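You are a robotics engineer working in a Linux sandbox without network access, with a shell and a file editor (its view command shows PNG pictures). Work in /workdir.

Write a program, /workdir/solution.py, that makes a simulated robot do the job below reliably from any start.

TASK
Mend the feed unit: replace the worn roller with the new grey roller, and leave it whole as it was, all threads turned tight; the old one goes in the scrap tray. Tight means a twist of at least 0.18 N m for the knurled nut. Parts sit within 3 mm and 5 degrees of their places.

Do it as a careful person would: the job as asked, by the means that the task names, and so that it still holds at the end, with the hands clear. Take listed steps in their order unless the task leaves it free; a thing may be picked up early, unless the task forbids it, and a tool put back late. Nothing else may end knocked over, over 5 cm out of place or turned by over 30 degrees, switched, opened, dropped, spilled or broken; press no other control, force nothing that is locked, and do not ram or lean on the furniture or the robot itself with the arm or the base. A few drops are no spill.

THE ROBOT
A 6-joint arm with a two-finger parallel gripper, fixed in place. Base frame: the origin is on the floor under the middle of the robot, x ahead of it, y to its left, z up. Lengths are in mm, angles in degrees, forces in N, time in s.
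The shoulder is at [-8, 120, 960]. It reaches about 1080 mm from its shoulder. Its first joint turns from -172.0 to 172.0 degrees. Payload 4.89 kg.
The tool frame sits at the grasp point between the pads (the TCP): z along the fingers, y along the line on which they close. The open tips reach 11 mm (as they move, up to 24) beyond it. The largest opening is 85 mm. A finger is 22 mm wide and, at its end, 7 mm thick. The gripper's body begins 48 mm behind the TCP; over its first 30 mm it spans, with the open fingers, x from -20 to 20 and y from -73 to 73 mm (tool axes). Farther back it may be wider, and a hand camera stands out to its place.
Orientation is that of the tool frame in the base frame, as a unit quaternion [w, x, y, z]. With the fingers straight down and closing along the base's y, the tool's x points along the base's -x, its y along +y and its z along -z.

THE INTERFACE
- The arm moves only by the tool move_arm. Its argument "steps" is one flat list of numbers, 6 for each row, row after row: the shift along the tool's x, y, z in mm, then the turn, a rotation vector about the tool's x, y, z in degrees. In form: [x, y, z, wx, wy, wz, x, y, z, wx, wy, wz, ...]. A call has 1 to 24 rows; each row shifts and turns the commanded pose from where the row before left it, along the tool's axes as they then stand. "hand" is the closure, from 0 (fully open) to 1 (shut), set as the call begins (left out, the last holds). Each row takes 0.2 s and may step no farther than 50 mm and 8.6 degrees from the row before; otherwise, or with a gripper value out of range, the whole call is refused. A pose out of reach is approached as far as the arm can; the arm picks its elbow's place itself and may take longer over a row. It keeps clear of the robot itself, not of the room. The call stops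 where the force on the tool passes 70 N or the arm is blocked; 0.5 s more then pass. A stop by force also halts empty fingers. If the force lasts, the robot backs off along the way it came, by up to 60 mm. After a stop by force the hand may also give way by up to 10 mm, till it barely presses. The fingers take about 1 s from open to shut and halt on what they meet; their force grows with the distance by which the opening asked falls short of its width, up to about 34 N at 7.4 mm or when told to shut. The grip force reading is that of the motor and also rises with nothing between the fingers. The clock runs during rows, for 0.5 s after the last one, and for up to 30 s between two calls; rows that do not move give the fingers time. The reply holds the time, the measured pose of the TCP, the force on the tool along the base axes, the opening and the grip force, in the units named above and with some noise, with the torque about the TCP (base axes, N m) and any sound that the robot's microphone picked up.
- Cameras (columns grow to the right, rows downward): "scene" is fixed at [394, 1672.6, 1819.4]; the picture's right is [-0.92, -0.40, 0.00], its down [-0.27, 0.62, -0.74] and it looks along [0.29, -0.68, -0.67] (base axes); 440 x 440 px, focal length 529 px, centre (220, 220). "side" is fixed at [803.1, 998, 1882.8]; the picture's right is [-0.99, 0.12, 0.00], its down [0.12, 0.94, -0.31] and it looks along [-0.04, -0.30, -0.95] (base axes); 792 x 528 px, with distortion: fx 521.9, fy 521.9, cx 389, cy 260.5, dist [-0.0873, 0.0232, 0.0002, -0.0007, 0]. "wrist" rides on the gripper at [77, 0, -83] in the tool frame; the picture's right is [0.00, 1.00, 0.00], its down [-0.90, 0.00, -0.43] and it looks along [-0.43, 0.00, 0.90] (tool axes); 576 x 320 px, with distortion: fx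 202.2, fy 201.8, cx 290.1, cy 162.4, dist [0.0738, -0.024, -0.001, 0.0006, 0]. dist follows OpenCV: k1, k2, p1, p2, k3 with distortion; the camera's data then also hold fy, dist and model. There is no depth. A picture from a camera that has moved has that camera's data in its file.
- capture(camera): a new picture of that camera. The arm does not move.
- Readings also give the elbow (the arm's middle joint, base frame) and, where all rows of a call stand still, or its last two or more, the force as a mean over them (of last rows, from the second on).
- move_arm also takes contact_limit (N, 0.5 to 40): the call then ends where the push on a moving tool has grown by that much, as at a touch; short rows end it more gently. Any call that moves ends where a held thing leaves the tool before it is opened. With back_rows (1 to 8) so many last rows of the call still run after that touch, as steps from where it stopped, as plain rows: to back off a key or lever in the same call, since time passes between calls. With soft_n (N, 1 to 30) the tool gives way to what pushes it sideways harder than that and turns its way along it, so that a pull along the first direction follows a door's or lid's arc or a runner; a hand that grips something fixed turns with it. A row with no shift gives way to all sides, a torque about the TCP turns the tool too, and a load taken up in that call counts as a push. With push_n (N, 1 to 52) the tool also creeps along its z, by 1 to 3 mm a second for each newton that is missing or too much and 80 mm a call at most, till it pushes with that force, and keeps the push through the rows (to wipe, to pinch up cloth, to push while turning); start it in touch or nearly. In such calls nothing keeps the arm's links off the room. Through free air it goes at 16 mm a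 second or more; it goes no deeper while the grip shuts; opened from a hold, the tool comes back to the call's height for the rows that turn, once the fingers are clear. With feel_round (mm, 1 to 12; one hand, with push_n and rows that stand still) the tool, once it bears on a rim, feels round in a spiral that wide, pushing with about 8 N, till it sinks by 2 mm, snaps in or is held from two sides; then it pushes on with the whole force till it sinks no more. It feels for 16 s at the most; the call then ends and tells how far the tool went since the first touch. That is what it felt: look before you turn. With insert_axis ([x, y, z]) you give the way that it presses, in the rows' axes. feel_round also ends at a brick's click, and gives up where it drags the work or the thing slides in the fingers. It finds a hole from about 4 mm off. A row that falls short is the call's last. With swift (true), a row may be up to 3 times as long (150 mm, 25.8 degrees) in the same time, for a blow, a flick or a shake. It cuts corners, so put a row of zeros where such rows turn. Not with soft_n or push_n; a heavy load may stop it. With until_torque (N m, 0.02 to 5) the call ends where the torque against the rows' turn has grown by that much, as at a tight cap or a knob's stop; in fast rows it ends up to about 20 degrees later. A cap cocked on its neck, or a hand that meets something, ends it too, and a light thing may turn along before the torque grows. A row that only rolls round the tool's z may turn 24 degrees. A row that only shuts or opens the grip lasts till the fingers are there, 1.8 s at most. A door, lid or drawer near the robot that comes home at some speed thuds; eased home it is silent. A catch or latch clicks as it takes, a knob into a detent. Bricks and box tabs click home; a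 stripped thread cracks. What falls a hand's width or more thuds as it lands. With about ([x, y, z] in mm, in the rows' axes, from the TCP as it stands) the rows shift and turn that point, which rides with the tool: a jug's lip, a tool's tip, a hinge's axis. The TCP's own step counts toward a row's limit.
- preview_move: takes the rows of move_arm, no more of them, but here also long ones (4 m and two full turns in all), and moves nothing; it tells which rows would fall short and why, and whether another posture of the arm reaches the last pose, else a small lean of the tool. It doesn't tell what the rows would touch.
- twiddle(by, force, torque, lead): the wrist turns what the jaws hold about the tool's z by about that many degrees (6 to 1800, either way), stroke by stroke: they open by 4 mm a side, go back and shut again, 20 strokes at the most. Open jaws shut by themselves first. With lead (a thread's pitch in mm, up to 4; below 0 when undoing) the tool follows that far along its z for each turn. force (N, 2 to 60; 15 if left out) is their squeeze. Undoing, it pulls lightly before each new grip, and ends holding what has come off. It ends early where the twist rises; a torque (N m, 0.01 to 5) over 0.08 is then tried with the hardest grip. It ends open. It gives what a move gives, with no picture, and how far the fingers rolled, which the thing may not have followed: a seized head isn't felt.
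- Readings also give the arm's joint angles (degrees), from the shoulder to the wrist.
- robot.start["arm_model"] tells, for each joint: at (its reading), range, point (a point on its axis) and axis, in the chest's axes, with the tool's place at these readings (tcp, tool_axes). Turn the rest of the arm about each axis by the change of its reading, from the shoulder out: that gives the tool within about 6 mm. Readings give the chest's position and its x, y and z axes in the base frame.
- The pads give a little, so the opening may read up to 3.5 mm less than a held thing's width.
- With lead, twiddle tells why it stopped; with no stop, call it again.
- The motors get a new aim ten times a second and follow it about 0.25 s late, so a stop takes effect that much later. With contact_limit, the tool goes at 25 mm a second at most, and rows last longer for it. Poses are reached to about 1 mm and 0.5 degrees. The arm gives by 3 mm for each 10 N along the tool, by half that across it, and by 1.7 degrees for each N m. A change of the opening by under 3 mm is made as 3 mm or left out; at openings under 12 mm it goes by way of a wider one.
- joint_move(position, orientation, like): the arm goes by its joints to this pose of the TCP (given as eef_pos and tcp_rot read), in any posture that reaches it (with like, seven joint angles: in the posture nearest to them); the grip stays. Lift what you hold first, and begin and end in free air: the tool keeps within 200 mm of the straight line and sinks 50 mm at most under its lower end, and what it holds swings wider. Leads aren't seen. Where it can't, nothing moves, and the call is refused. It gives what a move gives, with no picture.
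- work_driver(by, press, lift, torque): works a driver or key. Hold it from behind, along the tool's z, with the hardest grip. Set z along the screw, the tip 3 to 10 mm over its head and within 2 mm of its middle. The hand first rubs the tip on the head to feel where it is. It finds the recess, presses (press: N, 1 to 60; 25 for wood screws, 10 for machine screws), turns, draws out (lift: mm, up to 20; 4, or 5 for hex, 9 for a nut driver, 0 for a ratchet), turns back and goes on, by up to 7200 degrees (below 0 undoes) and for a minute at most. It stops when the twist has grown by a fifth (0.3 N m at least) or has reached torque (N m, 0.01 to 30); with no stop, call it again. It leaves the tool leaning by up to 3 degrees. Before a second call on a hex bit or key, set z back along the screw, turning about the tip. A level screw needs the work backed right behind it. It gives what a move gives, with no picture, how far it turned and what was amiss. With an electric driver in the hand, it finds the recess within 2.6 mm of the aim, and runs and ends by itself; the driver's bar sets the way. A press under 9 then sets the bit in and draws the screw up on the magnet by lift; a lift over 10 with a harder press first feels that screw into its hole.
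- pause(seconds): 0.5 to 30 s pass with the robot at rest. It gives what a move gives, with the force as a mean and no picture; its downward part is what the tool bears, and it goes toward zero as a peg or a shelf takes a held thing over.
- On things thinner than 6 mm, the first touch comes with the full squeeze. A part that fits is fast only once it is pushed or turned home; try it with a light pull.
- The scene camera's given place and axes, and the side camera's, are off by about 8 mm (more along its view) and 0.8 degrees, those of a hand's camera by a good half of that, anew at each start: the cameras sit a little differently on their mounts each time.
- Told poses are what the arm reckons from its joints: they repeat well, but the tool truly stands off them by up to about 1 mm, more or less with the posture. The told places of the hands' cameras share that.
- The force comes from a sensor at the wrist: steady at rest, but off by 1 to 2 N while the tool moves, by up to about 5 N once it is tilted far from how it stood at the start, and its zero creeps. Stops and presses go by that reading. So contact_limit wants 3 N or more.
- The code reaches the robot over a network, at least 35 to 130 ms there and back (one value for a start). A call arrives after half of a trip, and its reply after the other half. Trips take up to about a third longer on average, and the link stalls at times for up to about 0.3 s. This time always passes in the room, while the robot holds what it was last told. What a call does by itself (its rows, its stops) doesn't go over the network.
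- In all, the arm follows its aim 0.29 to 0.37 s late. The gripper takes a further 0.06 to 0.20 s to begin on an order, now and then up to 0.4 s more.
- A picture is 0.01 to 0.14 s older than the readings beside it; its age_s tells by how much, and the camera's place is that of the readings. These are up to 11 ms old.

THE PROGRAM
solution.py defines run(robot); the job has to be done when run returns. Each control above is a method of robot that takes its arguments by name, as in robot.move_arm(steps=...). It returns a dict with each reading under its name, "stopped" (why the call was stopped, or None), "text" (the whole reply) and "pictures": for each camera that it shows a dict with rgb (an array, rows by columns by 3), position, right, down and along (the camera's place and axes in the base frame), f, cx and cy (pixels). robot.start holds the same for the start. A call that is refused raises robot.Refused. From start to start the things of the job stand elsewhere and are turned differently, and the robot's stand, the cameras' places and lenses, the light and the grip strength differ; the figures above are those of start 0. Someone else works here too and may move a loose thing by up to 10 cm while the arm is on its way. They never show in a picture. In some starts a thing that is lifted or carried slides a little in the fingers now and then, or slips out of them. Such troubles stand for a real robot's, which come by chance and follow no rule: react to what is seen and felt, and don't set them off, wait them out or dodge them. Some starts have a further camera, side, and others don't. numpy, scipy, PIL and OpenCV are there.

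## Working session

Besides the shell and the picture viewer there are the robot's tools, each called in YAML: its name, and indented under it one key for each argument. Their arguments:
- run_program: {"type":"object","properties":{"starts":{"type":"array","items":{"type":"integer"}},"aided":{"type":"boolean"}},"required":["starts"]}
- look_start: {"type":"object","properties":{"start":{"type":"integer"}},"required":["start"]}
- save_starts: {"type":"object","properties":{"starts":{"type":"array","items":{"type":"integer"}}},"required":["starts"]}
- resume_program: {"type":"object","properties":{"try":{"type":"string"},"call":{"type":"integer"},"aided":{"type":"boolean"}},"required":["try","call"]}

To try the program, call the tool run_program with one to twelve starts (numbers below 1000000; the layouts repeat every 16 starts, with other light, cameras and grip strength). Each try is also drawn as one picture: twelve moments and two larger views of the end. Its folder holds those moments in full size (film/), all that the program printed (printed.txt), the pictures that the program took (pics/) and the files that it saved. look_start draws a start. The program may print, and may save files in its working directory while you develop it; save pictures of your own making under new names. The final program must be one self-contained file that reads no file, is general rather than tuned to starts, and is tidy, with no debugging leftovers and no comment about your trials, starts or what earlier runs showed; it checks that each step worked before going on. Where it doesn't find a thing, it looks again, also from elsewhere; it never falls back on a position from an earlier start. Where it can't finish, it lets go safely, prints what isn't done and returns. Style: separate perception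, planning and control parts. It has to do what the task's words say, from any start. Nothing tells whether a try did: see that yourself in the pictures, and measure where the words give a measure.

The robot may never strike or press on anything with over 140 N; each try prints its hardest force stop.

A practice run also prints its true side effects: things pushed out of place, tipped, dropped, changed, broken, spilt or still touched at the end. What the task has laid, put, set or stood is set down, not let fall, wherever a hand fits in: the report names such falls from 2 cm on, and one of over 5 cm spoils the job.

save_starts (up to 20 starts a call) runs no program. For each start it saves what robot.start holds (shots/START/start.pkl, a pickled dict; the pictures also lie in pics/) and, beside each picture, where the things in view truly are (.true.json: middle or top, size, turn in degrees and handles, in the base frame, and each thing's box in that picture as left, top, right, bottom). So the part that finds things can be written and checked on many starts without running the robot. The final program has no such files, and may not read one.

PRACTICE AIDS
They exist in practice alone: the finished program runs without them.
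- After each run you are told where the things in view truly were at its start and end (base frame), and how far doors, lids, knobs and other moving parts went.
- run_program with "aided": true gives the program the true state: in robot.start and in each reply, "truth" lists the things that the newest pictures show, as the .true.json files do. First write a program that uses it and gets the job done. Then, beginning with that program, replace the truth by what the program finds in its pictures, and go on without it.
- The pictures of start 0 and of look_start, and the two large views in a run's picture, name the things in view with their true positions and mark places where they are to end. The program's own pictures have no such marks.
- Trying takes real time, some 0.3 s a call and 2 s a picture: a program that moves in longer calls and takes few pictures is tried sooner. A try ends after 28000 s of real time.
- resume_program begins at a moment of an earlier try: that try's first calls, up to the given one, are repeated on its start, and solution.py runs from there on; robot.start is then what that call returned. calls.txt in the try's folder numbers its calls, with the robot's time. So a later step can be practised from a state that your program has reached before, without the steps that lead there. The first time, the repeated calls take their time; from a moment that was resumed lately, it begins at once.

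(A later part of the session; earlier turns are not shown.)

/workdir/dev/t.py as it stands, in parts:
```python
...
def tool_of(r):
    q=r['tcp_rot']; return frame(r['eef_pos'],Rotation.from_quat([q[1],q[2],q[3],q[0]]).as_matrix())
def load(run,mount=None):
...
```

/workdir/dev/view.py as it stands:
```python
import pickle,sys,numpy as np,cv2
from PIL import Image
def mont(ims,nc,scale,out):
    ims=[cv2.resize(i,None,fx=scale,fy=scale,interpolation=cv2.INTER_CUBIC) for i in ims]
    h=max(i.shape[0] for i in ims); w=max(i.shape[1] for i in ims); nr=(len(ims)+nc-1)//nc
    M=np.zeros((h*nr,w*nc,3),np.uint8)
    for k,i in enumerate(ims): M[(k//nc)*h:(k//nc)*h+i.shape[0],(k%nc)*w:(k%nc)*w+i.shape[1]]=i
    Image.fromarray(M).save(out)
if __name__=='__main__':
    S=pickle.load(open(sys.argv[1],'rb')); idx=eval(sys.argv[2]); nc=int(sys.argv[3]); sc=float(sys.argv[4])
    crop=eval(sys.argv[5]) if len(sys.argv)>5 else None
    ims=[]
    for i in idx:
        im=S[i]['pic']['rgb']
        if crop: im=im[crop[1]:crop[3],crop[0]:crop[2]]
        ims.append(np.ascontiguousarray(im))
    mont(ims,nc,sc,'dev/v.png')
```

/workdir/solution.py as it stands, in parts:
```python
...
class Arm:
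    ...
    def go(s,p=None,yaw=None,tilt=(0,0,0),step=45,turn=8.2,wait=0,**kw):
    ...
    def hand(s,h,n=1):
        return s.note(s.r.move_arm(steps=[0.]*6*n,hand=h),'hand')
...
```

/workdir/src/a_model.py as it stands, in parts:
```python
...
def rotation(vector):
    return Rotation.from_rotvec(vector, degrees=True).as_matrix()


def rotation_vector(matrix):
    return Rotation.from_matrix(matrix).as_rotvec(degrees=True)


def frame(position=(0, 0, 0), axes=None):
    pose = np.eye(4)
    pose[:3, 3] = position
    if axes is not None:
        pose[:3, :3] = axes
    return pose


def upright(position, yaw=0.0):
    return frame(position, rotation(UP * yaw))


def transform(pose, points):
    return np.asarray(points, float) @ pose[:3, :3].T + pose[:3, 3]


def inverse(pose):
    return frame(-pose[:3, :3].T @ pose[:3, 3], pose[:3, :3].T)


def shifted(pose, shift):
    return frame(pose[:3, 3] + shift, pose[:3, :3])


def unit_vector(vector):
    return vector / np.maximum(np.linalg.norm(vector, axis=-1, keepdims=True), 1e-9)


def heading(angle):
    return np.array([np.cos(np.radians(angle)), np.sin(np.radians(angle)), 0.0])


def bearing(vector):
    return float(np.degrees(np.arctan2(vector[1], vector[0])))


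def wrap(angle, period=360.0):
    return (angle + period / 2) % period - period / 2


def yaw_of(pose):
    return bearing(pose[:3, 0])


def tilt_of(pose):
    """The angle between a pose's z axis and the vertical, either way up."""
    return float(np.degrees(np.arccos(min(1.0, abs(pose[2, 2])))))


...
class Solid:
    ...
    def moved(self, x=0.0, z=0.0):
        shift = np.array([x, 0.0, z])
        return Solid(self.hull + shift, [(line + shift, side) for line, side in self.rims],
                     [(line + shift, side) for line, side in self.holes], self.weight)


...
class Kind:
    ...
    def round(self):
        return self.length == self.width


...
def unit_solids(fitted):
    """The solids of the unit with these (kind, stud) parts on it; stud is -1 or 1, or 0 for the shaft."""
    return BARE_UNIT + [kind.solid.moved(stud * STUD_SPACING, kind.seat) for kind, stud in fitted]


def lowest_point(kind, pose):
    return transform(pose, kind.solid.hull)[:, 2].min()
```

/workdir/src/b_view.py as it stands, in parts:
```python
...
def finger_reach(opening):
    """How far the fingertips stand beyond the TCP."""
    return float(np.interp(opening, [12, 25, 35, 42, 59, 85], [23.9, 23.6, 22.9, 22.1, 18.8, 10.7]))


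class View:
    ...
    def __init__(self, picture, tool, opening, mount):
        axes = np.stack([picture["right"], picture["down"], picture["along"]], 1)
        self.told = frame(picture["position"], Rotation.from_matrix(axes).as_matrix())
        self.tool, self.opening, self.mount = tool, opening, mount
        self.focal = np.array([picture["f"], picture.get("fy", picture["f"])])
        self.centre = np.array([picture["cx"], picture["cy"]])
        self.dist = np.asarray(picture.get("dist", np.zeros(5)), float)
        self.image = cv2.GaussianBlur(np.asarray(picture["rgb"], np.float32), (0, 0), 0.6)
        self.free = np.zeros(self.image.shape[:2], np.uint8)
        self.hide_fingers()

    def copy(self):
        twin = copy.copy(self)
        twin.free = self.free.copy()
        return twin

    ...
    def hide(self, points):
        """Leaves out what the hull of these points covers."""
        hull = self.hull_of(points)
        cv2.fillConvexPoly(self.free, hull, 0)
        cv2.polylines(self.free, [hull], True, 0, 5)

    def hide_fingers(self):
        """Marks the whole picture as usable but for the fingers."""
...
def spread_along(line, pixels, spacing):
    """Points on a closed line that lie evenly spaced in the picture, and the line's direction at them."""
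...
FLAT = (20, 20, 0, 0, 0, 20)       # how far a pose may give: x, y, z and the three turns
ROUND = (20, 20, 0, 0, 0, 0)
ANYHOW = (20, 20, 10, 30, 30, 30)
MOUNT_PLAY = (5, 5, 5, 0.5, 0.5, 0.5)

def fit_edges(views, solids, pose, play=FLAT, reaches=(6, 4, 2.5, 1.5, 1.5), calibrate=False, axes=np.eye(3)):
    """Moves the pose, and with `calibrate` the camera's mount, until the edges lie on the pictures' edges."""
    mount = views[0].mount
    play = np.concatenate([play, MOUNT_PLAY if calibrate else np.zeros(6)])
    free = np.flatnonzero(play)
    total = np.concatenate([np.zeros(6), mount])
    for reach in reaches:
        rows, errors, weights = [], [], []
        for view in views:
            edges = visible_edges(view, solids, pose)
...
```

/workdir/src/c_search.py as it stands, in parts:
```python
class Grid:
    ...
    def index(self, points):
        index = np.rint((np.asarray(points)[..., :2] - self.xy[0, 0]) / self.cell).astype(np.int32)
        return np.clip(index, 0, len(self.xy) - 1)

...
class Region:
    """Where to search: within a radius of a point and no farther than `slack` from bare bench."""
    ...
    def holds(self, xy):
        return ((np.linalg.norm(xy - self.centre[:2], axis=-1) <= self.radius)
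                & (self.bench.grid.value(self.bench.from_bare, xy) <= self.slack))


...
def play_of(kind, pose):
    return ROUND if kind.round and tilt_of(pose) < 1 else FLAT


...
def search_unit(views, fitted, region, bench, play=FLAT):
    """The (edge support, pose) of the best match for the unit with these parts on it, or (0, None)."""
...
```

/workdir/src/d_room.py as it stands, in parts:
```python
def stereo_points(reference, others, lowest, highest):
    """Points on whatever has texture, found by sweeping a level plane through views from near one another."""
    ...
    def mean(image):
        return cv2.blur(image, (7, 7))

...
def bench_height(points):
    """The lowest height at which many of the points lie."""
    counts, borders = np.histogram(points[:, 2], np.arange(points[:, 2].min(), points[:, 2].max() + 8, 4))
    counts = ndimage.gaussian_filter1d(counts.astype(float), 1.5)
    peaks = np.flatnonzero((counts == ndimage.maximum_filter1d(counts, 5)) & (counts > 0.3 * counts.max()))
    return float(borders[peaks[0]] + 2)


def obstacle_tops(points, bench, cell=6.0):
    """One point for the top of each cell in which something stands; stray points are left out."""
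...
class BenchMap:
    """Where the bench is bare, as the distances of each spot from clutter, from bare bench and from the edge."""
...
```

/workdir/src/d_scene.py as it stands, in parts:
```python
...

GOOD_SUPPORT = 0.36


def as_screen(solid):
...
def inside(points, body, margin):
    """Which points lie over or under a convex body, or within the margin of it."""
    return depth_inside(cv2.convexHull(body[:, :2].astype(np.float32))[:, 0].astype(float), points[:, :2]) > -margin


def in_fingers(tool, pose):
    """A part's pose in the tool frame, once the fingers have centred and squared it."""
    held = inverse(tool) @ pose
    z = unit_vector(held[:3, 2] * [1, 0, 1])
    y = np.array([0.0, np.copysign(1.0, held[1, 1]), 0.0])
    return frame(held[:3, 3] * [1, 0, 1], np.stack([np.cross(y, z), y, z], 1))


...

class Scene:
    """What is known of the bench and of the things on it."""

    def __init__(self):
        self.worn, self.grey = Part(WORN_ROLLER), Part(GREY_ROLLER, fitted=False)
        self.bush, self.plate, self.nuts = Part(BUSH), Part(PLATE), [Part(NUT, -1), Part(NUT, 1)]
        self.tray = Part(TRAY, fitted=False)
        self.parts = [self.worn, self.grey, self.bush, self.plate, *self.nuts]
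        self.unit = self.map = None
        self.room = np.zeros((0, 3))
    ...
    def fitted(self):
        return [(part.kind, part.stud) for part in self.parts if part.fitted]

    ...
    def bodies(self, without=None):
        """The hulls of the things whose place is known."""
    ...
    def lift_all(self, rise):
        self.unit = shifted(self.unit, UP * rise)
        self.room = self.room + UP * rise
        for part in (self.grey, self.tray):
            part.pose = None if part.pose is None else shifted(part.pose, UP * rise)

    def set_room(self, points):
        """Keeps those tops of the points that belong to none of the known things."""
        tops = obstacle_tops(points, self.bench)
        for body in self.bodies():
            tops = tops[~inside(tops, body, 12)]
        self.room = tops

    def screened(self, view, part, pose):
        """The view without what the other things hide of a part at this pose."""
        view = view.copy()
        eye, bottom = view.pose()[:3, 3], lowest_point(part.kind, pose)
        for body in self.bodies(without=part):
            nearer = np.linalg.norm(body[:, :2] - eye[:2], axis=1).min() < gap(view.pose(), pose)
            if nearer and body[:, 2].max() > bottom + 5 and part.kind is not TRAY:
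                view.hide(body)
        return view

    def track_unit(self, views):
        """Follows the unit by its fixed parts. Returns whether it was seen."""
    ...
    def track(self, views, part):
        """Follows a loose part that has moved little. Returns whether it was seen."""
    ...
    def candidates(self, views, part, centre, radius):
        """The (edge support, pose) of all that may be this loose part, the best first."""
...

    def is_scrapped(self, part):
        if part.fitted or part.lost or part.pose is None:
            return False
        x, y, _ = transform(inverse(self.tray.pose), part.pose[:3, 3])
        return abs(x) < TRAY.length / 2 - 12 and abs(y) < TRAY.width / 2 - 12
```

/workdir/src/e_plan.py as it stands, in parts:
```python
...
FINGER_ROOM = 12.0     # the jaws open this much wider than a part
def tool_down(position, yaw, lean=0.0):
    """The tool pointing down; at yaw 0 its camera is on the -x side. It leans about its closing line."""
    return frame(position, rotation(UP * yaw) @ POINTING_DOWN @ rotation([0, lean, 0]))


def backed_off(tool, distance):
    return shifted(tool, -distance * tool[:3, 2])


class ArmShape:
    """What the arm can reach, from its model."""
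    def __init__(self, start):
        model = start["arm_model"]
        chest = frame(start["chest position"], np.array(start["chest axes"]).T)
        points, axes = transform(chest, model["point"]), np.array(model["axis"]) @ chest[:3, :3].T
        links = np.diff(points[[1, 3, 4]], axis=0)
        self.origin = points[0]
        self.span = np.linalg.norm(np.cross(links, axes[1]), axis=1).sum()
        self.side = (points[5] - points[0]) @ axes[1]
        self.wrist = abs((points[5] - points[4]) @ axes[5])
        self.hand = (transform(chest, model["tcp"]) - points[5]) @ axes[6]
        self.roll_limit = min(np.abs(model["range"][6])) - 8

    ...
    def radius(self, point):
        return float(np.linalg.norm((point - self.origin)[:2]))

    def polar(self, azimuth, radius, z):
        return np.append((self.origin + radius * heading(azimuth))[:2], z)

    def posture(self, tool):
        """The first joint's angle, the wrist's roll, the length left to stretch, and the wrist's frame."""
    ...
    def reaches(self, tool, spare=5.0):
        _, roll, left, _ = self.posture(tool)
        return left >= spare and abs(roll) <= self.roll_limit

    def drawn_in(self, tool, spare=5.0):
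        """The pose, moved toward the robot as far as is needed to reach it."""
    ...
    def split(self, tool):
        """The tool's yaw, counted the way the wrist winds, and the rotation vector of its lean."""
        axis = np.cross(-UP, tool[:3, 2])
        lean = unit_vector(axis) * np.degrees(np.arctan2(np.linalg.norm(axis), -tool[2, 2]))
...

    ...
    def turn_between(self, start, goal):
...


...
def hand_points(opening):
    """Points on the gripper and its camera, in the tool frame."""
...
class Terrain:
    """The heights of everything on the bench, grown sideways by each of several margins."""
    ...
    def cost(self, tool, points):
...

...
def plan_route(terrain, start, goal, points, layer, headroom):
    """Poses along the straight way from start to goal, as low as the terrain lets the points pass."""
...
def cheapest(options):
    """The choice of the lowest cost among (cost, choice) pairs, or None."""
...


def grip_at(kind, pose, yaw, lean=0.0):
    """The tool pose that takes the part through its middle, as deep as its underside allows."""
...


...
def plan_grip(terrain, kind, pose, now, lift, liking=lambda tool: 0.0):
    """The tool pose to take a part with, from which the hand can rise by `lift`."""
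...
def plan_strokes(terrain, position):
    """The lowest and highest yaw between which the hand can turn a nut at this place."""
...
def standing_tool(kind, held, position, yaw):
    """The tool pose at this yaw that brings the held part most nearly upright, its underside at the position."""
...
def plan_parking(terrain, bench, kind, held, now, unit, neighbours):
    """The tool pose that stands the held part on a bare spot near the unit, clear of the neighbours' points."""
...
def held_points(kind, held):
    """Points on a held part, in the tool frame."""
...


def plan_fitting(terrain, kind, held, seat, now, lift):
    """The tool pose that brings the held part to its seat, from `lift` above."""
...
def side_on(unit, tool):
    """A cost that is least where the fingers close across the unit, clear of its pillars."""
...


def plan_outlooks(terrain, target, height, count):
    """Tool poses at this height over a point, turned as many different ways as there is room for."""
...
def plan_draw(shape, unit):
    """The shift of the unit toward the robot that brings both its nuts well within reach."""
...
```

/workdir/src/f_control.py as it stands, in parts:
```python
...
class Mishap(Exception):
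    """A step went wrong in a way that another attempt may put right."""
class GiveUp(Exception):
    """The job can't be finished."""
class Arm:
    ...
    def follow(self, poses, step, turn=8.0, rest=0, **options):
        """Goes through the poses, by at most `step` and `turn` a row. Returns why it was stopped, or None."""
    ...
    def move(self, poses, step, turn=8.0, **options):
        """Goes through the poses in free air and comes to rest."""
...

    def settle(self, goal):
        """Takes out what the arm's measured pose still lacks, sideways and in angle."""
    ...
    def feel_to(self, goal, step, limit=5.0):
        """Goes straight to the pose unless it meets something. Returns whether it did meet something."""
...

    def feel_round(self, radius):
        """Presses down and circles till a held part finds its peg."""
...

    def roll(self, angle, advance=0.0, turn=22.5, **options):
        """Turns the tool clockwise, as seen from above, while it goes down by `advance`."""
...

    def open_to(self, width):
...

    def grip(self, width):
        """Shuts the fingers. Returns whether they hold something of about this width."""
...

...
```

```bash
cd /workdir; cat > src/g_job.py <<'EOF'


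# ======================================================================================
# The job
# ======================================================================================

TIGHT_TWIST = 0.33     # what the wrist reads when a nut is well over the twist that is asked
NUT_OPENING = NUT.width + 10


class Worker:
    """Looks for things, and takes, carries and sets down parts."""

    def __init__(self, robot):
        self.robot = robot
        self.shape = ArmShape(robot.start)
        self.arm = Arm(robot, self.shape)
        self.scene = Scene()
        self.load = self.held = None      # the part in the fingers, and its pose in the tool frame

    def terrain(self, without=None):
        return Terrain(self.shape, self.scene.unit[:3, 3], self.scene.room, self.scene.bodies(without))

    def travel(self, goal):
        points = hand_points(self.arm.opening)
        if self.load:
            points = np.vstack([points, held_points(self.load.kind, self.held)])
            self.arm.move(plan_route(self.terrain(), self.arm.aim, goal, points, 2, 16), 18)
        else:
            self.arm.move(plan_route(self.terrain(), self.arm.aim, goal, points, 3, 20), 32, 16)

    def look(self):
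        view = self.arm.look()
        if self.load:
            view.hide(transform(view.tool @ self.held, self.load.kind.solid.hull))
        return view

    def look_around(self, target, height, count=3):
        views = []
        tools = plan_outlooks(self.terrain(), target, height, count)
        if tools and self.shape.turn_between(self.arm.aim, tools[0]) > self.shape.turn_between(self.arm.aim, tools[-1]):
            tools.reverse()
        for tool in tools:
            self.travel(tool)
            if not self.load and self.arm.opening < 75:
                self.arm.open_to(85)
            views.append(self.look())
        return views

    # ---- Getting to know the bench

    def stereo_views(self, tool):
        views = []
        for shift in ((0, 0, 0), (0, 55, 0), (55, 0, 0), (0, -55, 0)):
            self.arm.move([self.shape.drawn_in(tool @ frame(shift), 10.0)], 45, 16)
            views.append(self.arm.look())
        return views

    def find_unit(self, height):
        """Looks down from high up, first where the scene camera points. Returns the views that show the unit."""
        camera, shape = self.robot.start["pictures"]["scene"], self.shape
        eye, along = np.array(camera["position"]), np.array(camera["along"])
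        azimuth = shape.azimuth(eye + along * (shape.origin[2] - 110 - eye[2]) / along[2])
        self.arm.move([shape.drawn_in(shifted(self.arm.aim, UP * (height - self.arm.aim[2, 3])))], 45)
        for swing in (0, -35, 35, -70, 70, 0):
            way = np.linspace(shape.azimuth(self.arm.aim[:3, 3]), azimuth + swing, 5)[1:]
            tools = [tool_down(shape.polar(angle, 620, height), angle) for angle in way]
            self.arm.move(tools, 45, 16)
            views = self.stereo_views(tools[-1])
            points = stereo_points(views[0], views[1:], height - 600, height - 50)
            if len(points) < 200:
                continue
            centre = shape.polar(azimuth + swing, 720, bench_height(points))
            region = Region(centre, 400, BenchMap(views, centre), 70)
            support, self.scene.unit = search_unit(views, self.scene.fitted(), region, centre[2], SINKING)
            if support > GOOD_SUPPORT:
                return views
        raise GiveUp("the feed unit was not found")

    def calibrate(self, views, reaches):
        """Fits the unit and the camera's mount together."""
        solids = unit_solids(self.scene.fitted())
        self.scene.unit = fit_edges(views, solids, self.scene.unit, SINKING, reaches, calibrate=True)
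        for view in views:
            view.hide_fingers()
        if edge_support(views, solids, self.scene.unit)[0] < GOOD_SUPPORT:
            raise Mishap("the views of the unit don't agree")

    def touch_unit(self):
        """Feels the height of a nut's top, which the pictures can't tell from the camera's height on the hand."""
        scene, arm = self.scene, self.arm
        nut = min(scene.nuts, key=lambda nut: self.shape.radius(scene.seat(nut)[:3, 3]))
        top = scene.seat(nut)[:3, 3] + UP * (NUT.height / 2 + finger_reach(0))
        touch = tool_down(top, np.mean(plan_strokes(self.terrain(nut), top)))
        self.travel(shifted(touch, UP * 25))
        arm.grip(0)
        arm.width_held = None
        if not arm.feel_to(shifted(touch, -UP * 9), 2.5, 4.0):
            raise Mishap("the nut's top was not felt")
        rise = arm.pose[2, 3] - touch[2, 3]
        arm.move([shifted(touch, UP * 25)], 15)
        if rise > 12:
            raise Mishap("something lies on the unit")
        arm.mount[:3] += rise * arm.look().told[2, :3]
        scene.lift_all(rise)

    def survey(self):
        """Maps the bench, finds the unit, the tray and the grey roller, and calibrates the hand camera."""
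        scene, shape = self.scene, self.shape
        height = shape.origin[2] + 220
        self.arm.open_to(85)
        groups = [self.find_unit(height)]
        azimuth = shape.azimuth(scene.unit[:3, 3])
        for turn, aside in ((90, 20), (-90, -90)):
            place = np.append((scene.unit[:3, 3] + aside * heading(azimuth + 90))[:2], height - 25)
            groups.append(self.stereo_views(shape.drawn_in(tool_down(place, azimuth + turn), 60.0)))
        views = sum(groups, [])
        self.calibrate(views, (8, 6, 4, 2.5, 1.5))
        scene.set_room(np.vstack([stereo_points(group[0], group[1:], scene.bench - 25, height - 60)
                                  for group in groups]))
        views += self.look_around(scene.unit[:3, 3], 165, 4)
        self.calibrate(views[:12:2] + views[12:], (4, 2.5, 1.5, 1.5))
        self.touch_unit()
        for view in views:
            view.hide_fingers()
        scene.map = BenchMap(views[:12], scene.unit[:3, 3])
        for part in (scene.tray, scene.grey):
            found = scene.candidates(views, part, scene.unit[:3, 3], 450)
            part.pose, part.lost = (found[0][1], False) if found else (None, True)
        scene.clear_room()

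    def search(self, part):
        """Looks for a part that isn't where it was, from more and more places."""
        scene = self.scene
        last = np.append((scene.unit if part.pose is None else part.pose)[:2, 3], scene.bench)
        azimuth, views = self.shape.azimuth(last), []
        for turn, distance in ((0, 0), (-90, 170), (90, 170), (0, 120), (180, 120), (-90, 340)):
            views += self.look_around(last + distance * heading(azimuth + turn), 220)
            found = scene.candidates(views, part, last, 250 + distance)
            if found:
                part.pose, part.lost = found[0][1], False
                scene.clear_room()
                return
        raise GiveUp(f"the {part.kind.name} was not found")

    def search_unit_again(self):
        scene, views = self.scene, []
        for height in (190, 290):
            views += self.look_around(scene.unit[:3, 3], height)
            if scene.track_unit(views):
                return
            support, pose = search_unit(views, scene.fitted(), Region(scene.unit[:3, 3], 200, scene.map, 70),
                                        scene.bench)
            if support > GOOD_SUPPORT:
                scene.unit = upright(pose[:3, 3], yaw_of(scene.unit) + wrap(yaw_of(pose) - yaw_of(scene.unit), 180))
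                return
        raise GiveUp("the feed unit was lost from sight")

    def sight_unit(self, view):
        """Follows the unit in a view from near by. Returns whether it has stayed about where it was."""
        before = self.scene.unit
        if not self.scene.track_unit([view]):
            self.search_unit_again()
            return False
        return gap(before, self.scene.unit) + abs(wrap(yaw_of(before) - yaw_of(self.scene.unit))) < 8

    def sight(self, part):
        """Follows a loose part in a view from near by. Returns how far it has moved."""
        before = part.pose
        if self.scene.track([self.look()], part):
            return gap(before, part.pose)
        part.lost = True
        raise Mishap(f"the {part.kind.name} is not where it was")

    # ---- Taking and setting down

    def descend(self, tool, quick=0.0):
        """Goes straight to the pose with the empty hand, feeling its way but for the first `quick` mm."""
        if quick > 3:
            way = unit_vector(tool[:3, 3] - self.arm.aim[:3, 3])
            self.arm.follow([frame(self.arm.aim[:3, 3] + quick * way, tool[:3, :3])], 15)
        if self.arm.feel_to(tool, 5.0):
            raise Mishap("the fingers met something on the way down")
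        self.arm.settle(tool)

    def close_on(self, part):
        """Grips a part that sits on the unit, and moves to where that pushes the unit to neither side."""
        arm = self.arm
        before = arm.force
        if not arm.grip(part.kind.width):
            raise Mishap(f"the fingers missed the {part.kind.name}")
        push = (arm.force - before) @ arm.aim[:3, 1]
        if abs(push) > 2.0:
            arm.follow([arm.aim @ frame((0, 0.15 * push, 0))], 5.0)

    def take_up(self, part, pose):
        self.load, self.held = part, in_fingers(self.arm.pose, pose)
        part.fitted, part.pose = False, None

    def pick(self, part):
        """Takes a loose part and lifts it a little."""
        arm, kind = self.arm, part.kind
        for _ in range(4):
            tool = plan_grip(self.terrain(part), kind, part.pose, arm.aim, kind.height + 25)
            if tool is None:
                raise GiveUp(f"the {kind.name} is out of reach")
            self.travel(backed_off(tool, kind.height + 25))
            arm.open_to(kind.width + FINGER_ROOM)
            planned = part.pose
            if self.sight(part) < 8:
                break
        tool = follow_part(kind, tool, planned, part.pose)
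        arm.move([backed_off(tool, kind.height + 10)], 15)
        self.descend(tool)
        if self.sight(part) > 3:
            raise Mishap(f"the {kind.name} has moved")
        if not arm.grip(kind.width):
            part.lost = True
            raise Mishap(f"the fingers missed the {kind.name}")
        self.take_up(part, part.pose)
        arm.move([shifted(tool, UP * 25)], 8)

    def check_load(self, view):
        """Follows the held part in the fingers."""
        support, held = track_held(view, self.load.kind, self.held)
        if support < HELD_SUPPORT:
            raise Mishap(f"the {self.load.kind.name} has shifted in the fingers")
        self.held = steadied(self.load.kind, self.held, held)

    def let_go(self):
        """Opens the fingers and draws them off the part."""
        part, arm = self.load, self.arm
        self.load = None
        arm.open_to(part.kind.width + FINGER_ROOM)
        arm.move([self.shape.drawn_in(backed_off(arm.aim, part.kind.height + 22), 1.0)], 12)

    def set_down(self, tool):
        """Lowers the held part till it stands, which it should with the tool at this pose, and lets it go."""
        part, arm = self.load, self.arm
        self.travel(shifted(tool, UP * 22))
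        if not arm.feel_to(shifted(tool, -UP * 6), 3.0, 4.0):
            raise Mishap(f"nothing bears the {part.kind.name}")
        there = arm.pose @ self.held
        floor = lowest_point(part.kind, tool @ self.held)
        part.pose = upright((*there[:2, 3], max(floor, self.scene.bench) + part.kind.height / 2), yaw_of(there))
        self.let_go()
        self.sight(part)

    def park(self):
        scene = self.scene
        neighbours = np.vstack([filled(body) for body in scene.bodies()])
        tool = plan_parking(self.terrain(), scene.map, self.load.kind, self.held, self.arm.aim, scene.unit, neighbours)
        if tool is None:
            raise GiveUp(f"there is no room to set the {self.load.kind.name} down")
        self.set_down(tool)

    def fetch(self, part):
        """Gets a loose part into the fingers, upright under an upright tool."""
        self.pick(part)
        if tilt_of(self.held) > 3:
            self.park()
            self.fetch(part)


class Job(Worker):
    """The steps of the repair, each checked before the next."""

    def __init__(self, robot):
        super().__init__(robot)
        self.drawn = np.zeros(3)      # how far the unit has been drawn toward the robot

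    def hover_over(self, plan):
        """Goes over the tool pose that `plan` gives with its lift, till the unit is seen to stay. Returns the pose."""
        for _ in range(4):
            tool, lift = plan()
            if tool is None:
                raise GiveUp("a part of the unit is out of reach")
            self.travel(shifted(tool, UP * lift))
            unit = self.scene.unit
            if self.load:
                self.check_load(self.arm.look())
            if self.sight_unit(self.look()):
                return self.scene.unit @ inverse(unit) @ tool, lift
        raise Mishap("the unit keeps moving")

    def reach_for(self, part, lift):
        """Brings the open fingers round a part on the shaft."""
        def plan():
            seat = self.scene.seat(part)
            return plan_grip(self.terrain(part), part.kind, seat, self.arm.aim, lift,
                             lambda tool: 10 * side_on(seat, tool)), lift

        tool, _ = self.hover_over(plan)
        self.arm.open_to(part.kind.width + FINGER_ROOM)
        self.descend(tool)
        return tool

    def slide_unit(self, shift):
        """Slides the unit on the bench, holding it low down by its roller."""
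        scene, arm = self.scene, self.arm
        roller = scene.worn if scene.worn.fitted else scene.grey
        lift = STUD_TOP + 14 - (roller.kind.seat - roller.kind.height / 2)
        tools = [grip_at(roller.kind, scene.seat(roller), yaw_of(scene.unit) + turn) for turn in (0, 180)]
        terrain, points = self.terrain(roller), hand_points(roller.kind.width + FINGER_ROOM)
        tool = cheapest([(terrain.cost(tool, points) + terrain.cost(shifted(tool, shift), points), tool)
                         for tool in tools if self.shape.reaches(tool)])
        tool, _ = self.hover_over(lambda: (tool, lift))
        before = scene.unit
        arm.open_to(roller.kind.width + FINGER_ROOM)
        self.descend(tool)
        self.close_on(roller)
        arm.feel_to(shifted(arm.aim, shift + 1.5 * unit_vector(shift)), 3.0, 30.0)
        arm.follow([shifted(arm.aim, -1.5 * unit_vector(shift))], 3.0)
        scene.unit = shifted(scene.unit, (arm.pose - tool)[:3, 3] * [1, 1, 0])
        arm.open_to(roller.kind.width + FINGER_ROOM)
        arm.move([shifted(arm.aim, UP * lift)], 12)
        self.sight_unit(self.look())
        return scene.unit[:3, 3] - before[:3, 3]

    def draw_unit_near(self):
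        shift = plan_draw(self.shape, self.scene.unit)
        if shift is None:
            raise GiveUp("the feed unit is out of reach")
        if shift.any():
            self.drawn += self.slide_unit(shift)

    def reach_for_nut(self, nut):
        """Brings the open fingers round a nut on its stud. Returns the yaws between which to turn it."""
        def plan():
            place = grip_at(NUT, self.scene.place(nut), 0)[:3, 3]
            self.strokes = plan_strokes(self.terrain(nut), place)
            return tool_down(place, self.strokes[0] + 90), 26 - nut.undone

        tool, _ = self.hover_over(plan)
        self.arm.open_to(NUT_OPENING)
        self.descend(tool)
        self.close_on(nut)
        self.arm.open_to(NUT_OPENING)
        return self.strokes

    def turn_hand_to(self, yaw):
        self.arm.roll(self.shape.split(self.arm.aim)[0] - yaw)

    def stroke(self, nut, angle, **options):
        """Turns the gripped nut, following its thread, and centres the hand by the push that is left."""
        arm = self.arm
        before, yaw = arm.force, self.shape.split(arm.pose)[0]
        stopped = arm.roll(angle, angle / 360 * THREAD_PITCH, **options)
        nut.undone += (self.shape.split(arm.pose)[0] - yaw) / 360 * THREAD_PITCH
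        push = (arm.force - before) * [1, 1, 0]
        if not stopped and np.linalg.norm(push) > 2.0:
            arm.follow([shifted(arm.aim, 0.07 * push)], 5.0)
        return stopped

    def comes_off(self):
        """Pulls lightly at the gripped nut; it goes back down if its thread still holds."""
        start = self.arm.aim
        if self.arm.feel_to(shifted(start, UP * 6), 1.0, 4.0):
            self.arm.follow([start], 5.0)
            return False
        return True

    def unscrew(self, nut):
        arm = self.arm
        low, high = self.reach_for_nut(nut)
        while nut.undone < 2 * THREAD_LENGTH:
            self.turn_hand_to(low)
            self.close_on(nut)
            if self.stroke(nut, low - high):
                raise Mishap("the nut could not be turned")
            if nut.undone > THREAD_LENGTH + 0.2 and self.comes_off():
                nut.undone = THREAD_LENGTH
                self.take_up(nut, shifted(self.scene.place(nut), UP * 6))
                self.held[0, 3] = 0
                arm.move([shifted(arm.aim, UP * 12)], 6)
                return
            arm.open_to(NUT_OPENING)
        raise GiveUp("a nut doesn't come off")

    def lift_off(self, part):
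        """Draws a part up off the shaft."""
        lift = STUD_TOP + 12 - (part.kind.seat - part.kind.height / 2)
        self.reach_for(part, lift)
        self.close_on(part)
        self.take_up(part, self.scene.seat(part))
        start = self.arm.aim
        if self.arm.feel_to(shifted(start, UP * lift), 4.0, 9.0):
            self.arm.feel_to(start, 4.0)
            part.fitted = True
            self.let_go()
            raise Mishap(f"the {part.kind.name} sticks")

    def take_off(self, part):
        self.draw_unit_near()
        if part.kind is NUT:
            self.unscrew(part)
        else:
            self.lift_off(part)
        if part is not self.scene.worn:
            self.park()

    def scrap(self, part):
        """Stands the part in the middle of the tray."""
        scene = self.scene
        if self.load is not part:
            self.fetch(part)
        for _ in range(4):
            place = upright(scene.tray.pose[:3, 3] + UP * (TRAY_FLOOR - TRAY.height / 2 + part.kind.height / 2),
                            yaw_of(scene.tray.pose))
            tool = plan_scrapping(self.terrain(), part.kind, self.held, place, self.arm.aim)
            if tool is None:
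                raise GiveUp("the scrap tray is out of reach")
            self.travel(self.shape.drawn_in(shifted(tool, UP * 70)))
            self.check_load(self.arm.look())
            if self.sight(scene.tray) < 8:
                return self.set_down(tool)
        raise Mishap("the tray keeps moving")

    def put_on(self, part):
        """Lowers the held part over its stud or the shaft, till it bears where it should."""
        scene, arm, kind = self.scene, self.arm, part.kind
        part.undone = THREAD_LENGTH if kind is NUT else 0.0
        peg = (SHAFT_TOP if kind.round and kind is not NUT else STUD_TOP) - (kind.seat - kind.height / 2) - part.undone

        def plan():
            seat = shifted(scene.seat(part), UP * part.undone)
            if kind is not NUT:
                return plan_fitting(self.terrain(), kind, self.held, seat, arm.aim, peg + 20), peg + 20
            self.strokes = plan_strokes(self.terrain(), grip_at(NUT, scene.seat(part), 0)[:3, 3])
            return carrying(tool_down(seat[:3, 3], self.strokes[1]), self.held, seat), peg + 18

        tool, _ = self.hover_over(plan)
        tool = carrying(tool, self.held, shifted(scene.seat(part), UP * part.undone))
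        arm.move([shifted(tool, UP * (peg + 5))], 8)
        arm.settle(tool)
        slack = 1.2 if kind is NUT else 3.0
        arm.feel_to(shifted(tool, -UP * 5), 2.0 if kind is NUT else 4.0)
        if arm.pose[2, 3] > tool[2, 3] + slack:
            arm.feel_round(3.5)
            arm.follow([shifted(arm.aim, UP * 2)], 5.0)
            arm.feel_to(shifted(arm.aim, UP * (tool[2, 3] - 5 - arm.aim[2, 3])), 3.0)
        if not -4 < arm.pose[2, 3] - tool[2, 3] < slack:
            arm.feel_to(shifted(tool, UP * (peg + 18)), 5.0, 12.0)
            raise Mishap(f"the {kind.name} didn't go on")
        part.fitted, part.tight = True, False

    def fit(self, part):
        self.draw_unit_near()
        self.fetch(part)
        self.put_on(part)
        if part.kind is NUT:
            self.load = None
            self.stroke(part, self.strokes[1] - self.strokes[0], turn=12.0)
            self.arm.open_to(NUT_OPENING)
            self.screw_down(part, *self.strokes)
        else:
            self.let_go()
        if not self.scene.is_seated([self.look()], part):
            part.fitted, part.lost, part.pose = False, True, self.scene.seat(part)
            raise Mishap(f"the {part.kind.name} is not seen on its seat")

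    def screw_down(self, nut, low, high):
        """Turns a nut that is on its stud, between the open fingers, till it is tight."""
        arm = self.arm
        level = grip_at(NUT, self.scene.seat(nut), 0)[2, 3] + 0.5
        while not nut.tight:
            if nut.undone < -3:
                raise Mishap("the nut doesn't come tight")
            arm.follow([shifted(arm.aim, UP * (level - arm.aim[2, 3]))], 5.0)
            self.turn_hand_to(high)
            rest = arm.twist
            self.close_on(nut)
            if self.stroke(nut, high - low, turn=22.5 if nut.undone > 1.2 else 9.0, until_torque=0.15):
                most = arm.twist - rest
                while most < TIGHT_TWIST and self.shape.split(arm.aim)[0] > low:
                    arm.roll(3.0)
                    most = max(most, arm.twist - rest)
                nut.tight = most >= TIGHT_TWIST
            arm.open_to(NUT_OPENING)
        nut.undone = 0.0
        arm.move([shifted(arm.aim, UP * 26)], 12)

    def tighten(self, nut):
        self.screw_down(nut, *self.reach_for_nut(nut))

    def next_step(self):
        """The step that the state of things calls for, with its part; None when all is done."""
        scene = self.scene
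        for part in (*scene.parts, scene.tray):
            if part.lost:
                return self.search, part
        if scene.worn.fitted:
            return self.take_off, next(part for part in (*scene.nuts, scene.plate, scene.bush, scene.worn) if part.fitted)
        if not scene.is_scrapped(scene.worn):
            return self.scrap, scene.worn
        for part in (scene.grey, scene.bush, scene.plate, *scene.nuts):
            if not part.fitted:
                return self.fit, part
            if part.kind is NUT and not part.tight:
                return self.tighten, part
        return None

    def recover(self):
        """Gets the hand clear and empty after a mishap."""
        arm = self.arm
        if self.load and arm.width_held is None:
            self.load.pose, self.load.lost = arm.pose @ self.held, True
            self.load = None
        if self.load:
            self.park()
        else:
            arm.open_to(min(85, arm.opening + 8))
            arm.feel_to(self.shape.drawn_in(backed_off(arm.aim, 45), 1.0), 5.0, 15.0)

    def work(self):
        self.survey()
        mishaps, troubled = 0, False
        while troubled or self.next_step():
            try:
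                if troubled:
                    self.recover()
                    troubled = False
                else:
                    step, part = self.next_step()
                    step(part)
            except Mishap as mishap:
                print("Trying again:", mishap)
                mishaps, troubled = mishaps + 1, True
                if mishaps > 12:
                    raise GiveUp(f"too much went wrong, last: {mishap}")
        if self.drawn.any():
            self.slide_unit(-self.drawn)
        self.look_around(self.scene.unit[:3, 3], 200, 2)


def run(robot):
    job = Job(robot)
    try:
        job.work()
        print("Done: the grey roller is in, both nuts are tight and the worn roller is in the tray.")
    except (GiveUp, Mishap) as reason:
        print("Not finished:", reason)
EOF
python - <<'E'
p='/workdir/src/b_view.py'; s=open(p).read()
s=s.replace("ROUND = (20, 20, 0, 0, 0, 0)\n","ROUND = (20, 20, 0, 0, 0, 0)\nSINKING = (20, 20, 20, 0, 0, 20)\n")
open(p,'w').write(s)
p='/workdir/src/d_scene.py'; s=open(p).read()
s=s.replace("GOOD_SUPPORT = 0.36\n","GOOD_SUPPORT = 0.36\nHELD_SUPPORT = 0.25\n")
s=s.replace('''        """Keeps those tops of the points that belong to none of the known things."""
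        tops = obstacle_tops(points, self.bench)
        for body in self.bodies():
            tops = tops[~inside(tops, body, 12)]
        self.room = tops
''','''        self.room = obstacle_tops(points, self.bench)
        self.clear_room()

    def clear_room(self):
        """Takes the points that belong to the known things out of the room."""
        for body in self.bodies():
            self.room = self.room[~inside(self.room, body, 12)]
''')
s=s.replace('''class Scene:
''','''def steadied(kind, before, now):
    """The held pose as it is seen now, but without changes so small that they may be noise."""
    turn = np.linalg.norm(rotation_vector(now[:3, :3] @ before[:3, :3].T))
    slide = np.linalg.norm(now[:3, 3] - before[:3, 3])
    return frame((now if slide > 1.2 else before)[:3, 3], (now if turn > (4.0 if kind.round else 0.8) else before)[:3, :3])


class Scene:
''')
s=s.replace('''    def is_scrapped(self, part):''','''    def is_seated(self, views, part):
        """Whether a part that nothing covers is seen at its place on the unit."""
        kind, seat = part.kind, self.place(part)
        views = [self.screened(view, part, seat) for view in views]
        pose = fit_edges(views, [kind.solid], seat, play_of(kind, seat), (3, 2, 1.5))
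        return edge_support(views, [kind.solid], pose)[0] > HELD_SUPPORT and gap(pose, seat) < 2.5

    def is_scrapped(self, part):''')
s=s.replace('''            nearer = np.linalg.norm(body[:, :2] - eye[:2], axis=1).min() < gap(view.pose(), pose)
            if nearer and body[:, 2].max() > bottom + 5 and part.kind is not TRAY:
''','''            nearer = np.linalg.norm(body[:, :2] - eye[:2], axis=1).min() < gap(view.pose(), pose)
            through = np.linalg.norm(body[:, :2].mean(0) - pose[:2, 3]) < 5
            if nearer and not through and body[:, 2].max() > bottom + 5 and part.kind is not TRAY:
''')
open(p,'w').write(s)
p='/workdir/src/e_plan.py'; s=open(p).read()
s+='''

def carrying(tool, held, place):
    """The pose nearest to `tool` that brings the held part upright to the place, and for a long part in line."""
    part = tool @ held
    down = part[:3, 2] * np.sign(part[2, 2])
    axis = np.cross(down, UP)
    axes = rotation(unit_vector(axis) * np.degrees(np.arcsin(np.linalg.norm(axis)))) @ tool[:3, :3]
    return frame(place[:3, 3] - axes @ held[:3, 3], axes)


def follow_part(kind, tool, before, now):
    """A grip that was planned for the part at one pose, carried over to where it is now."""
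    turn = wrap(yaw_of(now) - yaw_of(before)) if not kind.round or tilt_of(now) > 8 else 0.0
    return upright(now[:3, 3], turn) @ shifted(tool, -before[:3, 3])


def filled(body):
    """Points all along a body's level outline."""
    outline = cv2.convexHull(body[:, :2].astype(np.float32))[:, 0].astype(float)
    return spread_along(outline, outline, 8.0)[0]


def plan_scrapping(terrain, kind, held, place, now):
    """The tool pose that stands the held part as near to the place as can be reached."""
    shape, points = terrain.shape, hand_points(kind.width + FINGER_ROOM)
    options = []
    for inward in range(0, 25, 6):
        bottom = place[:3, 3] - inward * heading(shape.azimuth(place[:3, 3])) - UP * kind.height / 2
        for yaw in range(0, 360, 15):
            tool = standing_tool(kind, held, bottom, yaw)
            if shape.reaches(shifted(tool, UP * 45), 3.0):
                options.append((terrain.cost(tool, points) + 0.03 * shape.turn_between(now, tool) + inward, tool))
    return cheapest(options)
'''
open(p,'w').write(s)
E
cat > dev/tail.py <<'EOF'


# ---------------------------------------------------------------- development logging
import pickle, time, traceback, functools
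np.set_printoptions(suppress=True, precision=1, linewidth=200)
_LOG = open('log.txt', 'w'); _SHOTS = []; _STATE = {'t': 0, 'n': 0, 'truth': {}, 'depth': 0, 'tags': []}
def _log(*a):
    print('%4d %6.1f' % (_STATE['n'], _STATE['t']), ' ' * _STATE['depth'], *a, file=_LOG, flush=True)
def _p(P):
    if P is None: return 'None'
    return '[%.1f %.1f %.1f y%.1f t%.1f]' % (*P[:3, 3], yaw_of(P), tilt_of(P))
class _Proxy:
    def __init__(s, r): s.r = r; s.start = r.start; s.Refused = r.Refused; s.last = r.start
    def move_arm(s, **k):
        r = s.last = s.r.move_arm(**k); _STATE['n'] += 1; _STATE['t'] = r['time']
        o = {a: (round(b, 2) if isinstance(b, float) else b) for a, b in k.items() if a != 'steps'}
        heard = [l for l in r['text'].split('\n') if 'heard' in l]
        w, x, y, z = r['tcp_rot']; P = frame(r['eef_pos'], Rotation.from_quat([x, y, z, w]).as_matrix())
        _log('.', len(k['steps']) // 6, o or '', r['eef_pos'], 'y%.0f t%.1f' % (bearing(-P[:3, 0]), tilt_of(P)), 'F', r['force'], 'Mz', r['moment'][2], 'o', r['opening'], (r['stopped'] or '')[:70], *heard)
        return r
    def capture(s, camera):
        r = s.r.capture(camera=camera); _STATE['n'] += 1
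        t = r.get('truth'); t = t['things'] if isinstance(t, dict) else t
        _STATE['truth'] = t or []
        pic = {k: v for k, v in r['pictures'][camera].items() if k != 'rgb'}
        j = _STATE['job']; sc = j.scene
        _SHOTS.append(dict(n=_STATE['n'], tag='/'.join(_STATE['tags']), pic=pic, truth=t, mount=j.arm.mount.copy(), unit=sc.unit, held=j.held if j.load else None,
                           parts=[(p.fitted, p.lost, p.pose, p.undone) for p in sc.parts + [sc.tray]], load=sc.parts.index(j.load) if j.load else None,
                           reading={k: v for k, v in s.last.items() if k not in ('pictures', 'truth', 'arm_model')}))
        return r
def _err(name, P):
    c = [x for x in _STATE['truth'] if x['name'] == name and 'centre' in x]
    if not c or P is None: return ''
    x = min(c, key=lambda x: np.linalg.norm(np.array(x['centre']) - P[:3, 3]))
    return 'err %s yaw %s tilt %s' % (P[:3, 3] - x['centre'], x.get('yaw'), x.get('tilt'))
def _trace(cls, name, after=None):
    f = getattr(cls, name)
    @functools.wraps(f)
    def g(s, *a, **k):
        d = ' '.join(x.kind.name + (str(x.stud) if x.stud else '') for x in a if isinstance(x, Part))
        if not after: _log('>', name, d)
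        _STATE['depth'] += 1; _STATE['tags'].append(name); t0 = time.process_time()
        try: r = f(s, *a, **k)
        except Exception as e:
            _log('!', name, repr(e)); raise
        finally: _STATE['depth'] -= 1; _STATE['tags'].pop()
        if after: _log('=', name, d, after(s, r, *a), 'cpu %.1f' % (time.process_time() - t0))
        return r
    setattr(cls, name, g)
_es = edge_support
def edge_support(*a):
    r = _es(*a); _STATE.setdefault('sup', []).append('%.2f/%d' % r); return r
def _sup():
    L = _STATE.get('sup', []); _STATE['sup'] = []; return ' '.join(L[-8:])
for _c in (Worker, Job):
    for _n, _f in list(vars(_c).items()):
        if callable(_f) and _n not in ('__init__', 'terrain', 'look', 'next_step', 'calibrate', 'check_load', 'turn_hand_to', 'work', 'take_up', 'stroke', 'close_on', 'sight', 'sight_unit'): _trace(_c, _n)
_trace(Worker, 'calibrate', lambda s, r, *a: '%s %s %s %s' % (_p(s.scene.unit), np.round(s.arm.mount, 2).tolist(), _err('feed unit', shifted(s.scene.unit, UP * 51)), _sup()))
_trace(Scene, 'track_unit', lambda s, r, *a: '%s %s %s %s' % (r, _p(s.unit), _err('feed unit', shifted(s.unit, UP * 51)), _sup()))
_trace(Scene, 'track', lambda s, r, v, p: '%s %s %s %s' % (r, _p(p.pose), _err(p.kind.name, p.pose), _sup()))
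_trace(Scene, 'is_seated', lambda s, r, v, p: '%s %s %s' % (r, _err(p.kind.name, s.place(p)), _sup()))
_trace(Scene, 'candidates', lambda s, r, v, p, *a: '%s %s' % ([('%.2f' % a, _p(b), _err(p.kind.name, b)) for a, b in r[:3]], _sup()[:0]))
_th = track_held
def track_held(view, kind, held):
    r = _th(view, kind, held); _log('= held', kind.name, 'was', _p(held), 'now', _p(r[1]), _err(kind.name, view.tool @ r[1]), _sup()); return r
_init = Worker.__init__
def _init2(s, robot): _init(s, robot); _STATE['job'] = s
Worker.__init__ = _init2
_run = run
def run(robot):
    t0 = time.time()
    try: _run(_Proxy(robot))
    except Exception: print(traceback.format_exc()[-900:])
    j = _STATE['job']; m = j.scene.map
    pickle.dump(dict(shots=_SHOTS, room=j.scene.room, start={k: v for k, v in robot.start.items() if k != 'pictures'},
                     map=m and dict(xy=m.grid.xy[[0, -1], [0, -1]], c=m.from_clutter.astype(np.float32), e=m.from_edge.astype(np.float32), b=m.from_bare.astype(np.float32))), open('dev.pkl', 'wb'))
    print('sim %.0f real %.0f cpu %.0f calls %d' % (_STATE['t'], time.time() - t0, time.process_time(), _STATE['n']))
EOF
cat > build.sh <<'EOF'
#!/bin/sh
cd /workdir; if [ "$1" = final ]; then cat src/[a-z]_*.py > solution.py; else cat src/[a-z]_*.py dev/tail.py > solution.py; fi; python -m py_compile solution.py && wc -l solution.py
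EOF
chmod +x build.sh; ./build.sh; python -m pyflakes solution.py 2>&1 | head
```

```text
1934 solution.py
python3.13: No module named pyflakes
```

```bash
cd /workdir; cat > dev/t5.py <<'EOF'
exec(open('/workdir/dev/t.py').read())
import json
for s in range(16):
    d=pickle.load(open(f'shots/{s}/start.pkl','rb')); th={}
    for f in glob.glob(f'shots/{s}/pics/*.true.json'):
        for t in json.load(open(f))['things']: th[t['name']]=t
    sh=ArmShape(d); sc=Scene(); u=th['feed unit']; sc.unit=upright(np.array(u['centre'])-[0,0,51],u['yaw'])
    sc.grey.pose=upright(th['grey roller']['centre']); sc.tray.pose=upright(np.array(th['scrap']['top'])+[0,0,10],th['scrap']['yaw'])
    T=lambda w=None: Terrain(sh,sc.unit[:3,3],sc.room,sc.bodies(w))
    now=tool_of(d); t0=time.time()
    dr=plan_draw(sh,sc.unit); sc.unit=shifted(sc.unit,dr)
    g=plan_grip(T(sc.grey),GREY_ROLLER,sc.grey.pose,now,65)
    st=plan_strokes(T(sc.nuts[0]),grip_at(NUT,sc.seat(sc.nuts[0]),0)[:3,3])
    out=plan_outlooks(T(),sc.unit[:3,3],165,4)
    held=in_fingers(g,sc.grey.pose)
    sp=plan_scrapping(T(),WORN_ROLLER,frame((0,0,4.8),POINTING_DOWN),shifted(sc.tray.pose,UP*10),now)
    r=plan_route(T(),out[0],backed_off(g,65),hand_points(48),3,20)
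    print(s,np.round(sh.posture(now)[:3],1),d['joint angles'][0],d['joint angles'][6],'draw',round(np.linalg.norm(dr)),'grip',g[:3,3].round(),round(tilt_of(g)),round(T(sc.grey).cost(g,hand_points(48))),'held',held[:3,3].round(1),round(tilt_of(held)),np.round(st),len(out),out[0][2,3],'scrap',sp[:3,3].round(),len(r),round(max(p[2,3] for p in r)),round(time.time()-t0,1))
print(sh.span,sh.side,sh.wrist,sh.hand,sh.origin)
EOF
python dev/t5.py
```

```text
Traceback (most recent call last):
  File "/workdir/dev/t5.py", line 18, in <module>
    print(s,np.round(sh.posture(now)[:3],1),d['joint angles'][0],d['joint angles'][6],'draw',round(np.linalg.norm(dr)),'grip',g[:3,3].round(),round(tilt_of(g)),round(T(sc.grey).cost(g,hand_points(48))),'held',held[:3,3].round(1),round(tilt_of(held)),np.round(st),len(out),out[0][2,3],'scrap',sp[:3,3].round(),len(r),round(max(p[2,3] for p in r)),round(time.time()-t0,1))
                                                                                                                                                                                                                                                                                                    ~~^^^^^^
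TypeError: 'NoneType' object is not subscriptable
```

```bash
cd /workdir; cat > /tmp/a.py <<'EOF'
exec(open('/workdir/dev/t.py').read())
for s in (0,15):
    d=pickle.load(open(f'shots/{s}/start.pkl','rb')); sh=ArmShape(d)
    print(sh.span,sh.side,sh.wrist,sh.hand,sh.origin, sh.posture(tool_of(d))[:3], d['joint angles'])
    print(sh.posture(tool_down((837,369,850),20))[:3])
EOF
python /tmp/a.py
```

```text
816.9753290501291 134.03412 0.025670000000017967 242.0988899999999 [ 59.8   0.  960. ] (np.float64(29.435690285810576), np.float64(29.435690285810573), np.float64(157.3874654887676)) [29.5, 10.6, 0.0, 90.4, 101.0, 90.0, 29.4]
(np.float64(16.43485442246333), np.float64(-3.565145577536666), np.float64(-43.049194470425846))
817.0611767835844 133.98075 0.05084999999998562 242.09889999999987 [ 60.1   0.  960.1] (np.float64(28.796216596049796), np.float64(28.796278009951116), np.float64(271.8732224837155)) [28.8, -9.7, 0.0, 109.2, 99.4, 90.1, 28.8]
(np.float64(16.44417798563125), np.float64(-3.5558220143687387), np.float64(-42.66033549494546))
```

```bash
cd /workdir; sed -i 's/self.wrist = abs((points\[5\] - points\[4\]) @ axes\[5\])/self.wrist = abs((points[6] - points[5]) @ axes[5])/' src/e_plan.py; python dev/t5.py
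```

```text
0 [ 29.4  29.4 240.4] 29.5 29.4 draw 0 grip [726. 470. 805.] 0 0 held [0.  0.  4.8] 0 [-51. 129.] 4 945.0 scrap [837. 369. 809.] 39 945 0.4
1 [ 41.5  41.5 299.5] 41.5 41.5 draw 0 grip [606. 444. 805.] 0 0 held [0.  0.  4.8] 0 [-49. 131.] 4 945.0 scrap [720. 290. 809.] 36 945 0.4
2 [-14.6 -14.6 303.2] -14.6 -14.6 draw 0 grip [727. 600. 805.] 0 0 held [0.  0.  4.8] 0 [-49. 131.] 4 945.0 scrap [833. 364. 809.] 35 945 0.4
3 [ 33.1  33.1 293.6] 33.1 33.1 draw 0 grip [686. 390. 805.] 0 0 held [0.  0.  4.8] 0 [-53. 127.] 4 945.0 scrap [742. 254. 809.] 39 945 0.5
4 [ 67.5  67.5 205. ] 67.6 67.6 draw 0 grip [656. 396. 805.] 0 0 held [0.  0.  4.8] 0 [-54. 126.] 4 945.0 scrap [775. 231. 809.] 29 945 0.4
5 [ 33.2  33.2 247.3] 33.2 33.2 draw 27 grip [674. 548. 805.] 0 0 held [0.  0.  4.8] 0 [-49. 131.] 4 945.0 scrap [774. 342. 809.] 32 945 0.4
6 [ 67.3  67.2 283.9] 67.3 67.2 draw 6 grip [641. 479. 805.] 0 0 held [0.  0.  4.8] 0 [-47. 133.] 4 945.0 scrap [801. 312. 809.] 41 945 0.4
7 [-72.1 -72.1 356.2] -72.1 -72.0 draw 0 grip [ 698. -326.  805.] 0 0 held [0.  0.  4.8] 0 [-112.   68.] 4 945.0 scrap [ 668. -477.  809.] 53 945 0.4
8 [ 36.7  36.7 273.7] 36.7 36.7 draw 27 grip [722. 508. 805.] 0 0 held [0.  0.  4.8] 0 [-54. 126.] 4 945.0 scrap [815. 303. 809.] 33 945 0.4
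9 [  5.    5.  301.2] 5.0 5.0 draw 0 grip [753. 381. 805.] 0 0 held [0.  0.  4.8] 0 [-61. 119.] 4 945.0 scrap [822. 244. 809.] 33 945 0.4
10 [ 53.8  53.8 303.8] 53.9 53.9 draw 0 grip [769. 475. 805.] 0 0 held [0.  0.  4.8] 0 [-51. 129.] 4 945.0 scrap [803. 333. 809.] 41 945 0.4
11 [-15.4 -15.4 232. ] -15.4 -15.4 draw 0 grip [835. 507. 806.] 5 0 held [0.  0.  5.7] 5 [-52. 128.] 4 945.0 scrap [873. 360. 809.] 42 945 0.3
12 [ 60.2  60.2 292.8] 60.2 60.2 draw 0 grip [692. 497. 805.] 0 0 held [0.  0.  4.8] 0 [-47. 133.] 4 945.0 scrap [831. 320. 809.] 36 945 0.4
13 [ 74.2  74.2 298. ] 74.2 74.2 draw 12 grip [704. 507. 805.] 0 0 held [0.  0.  4.8] 0 [-48. 132.] 4 945.0 scrap [758. 357. 809.] 38 945 0.4
14 [ 46.5  46.6 229.1] 46.5 46.6 draw 0 grip [737. 564. 805.] 0 0 held [0.  0.  4.8] 0 [-56. 124.] 4 945.0 scrap [810. 430. 809.] 34 945 0.4
15 [ 28.8  28.8 343.3] 28.8 28.8 draw 0 grip [725. 405. 805.] 0 0 held [0.  0.  4.8] 0 [-55. 125.] 4 945.0 scrap [772. 271. 809.] 37 945 0.4
817.0611767835844 133.98075 100.10664999999999 242.09889999999987 [ 60.1   0.  960.1]
```

```bash
cd /workdir; ./build.sh
```

```text
1934 solution.py
```

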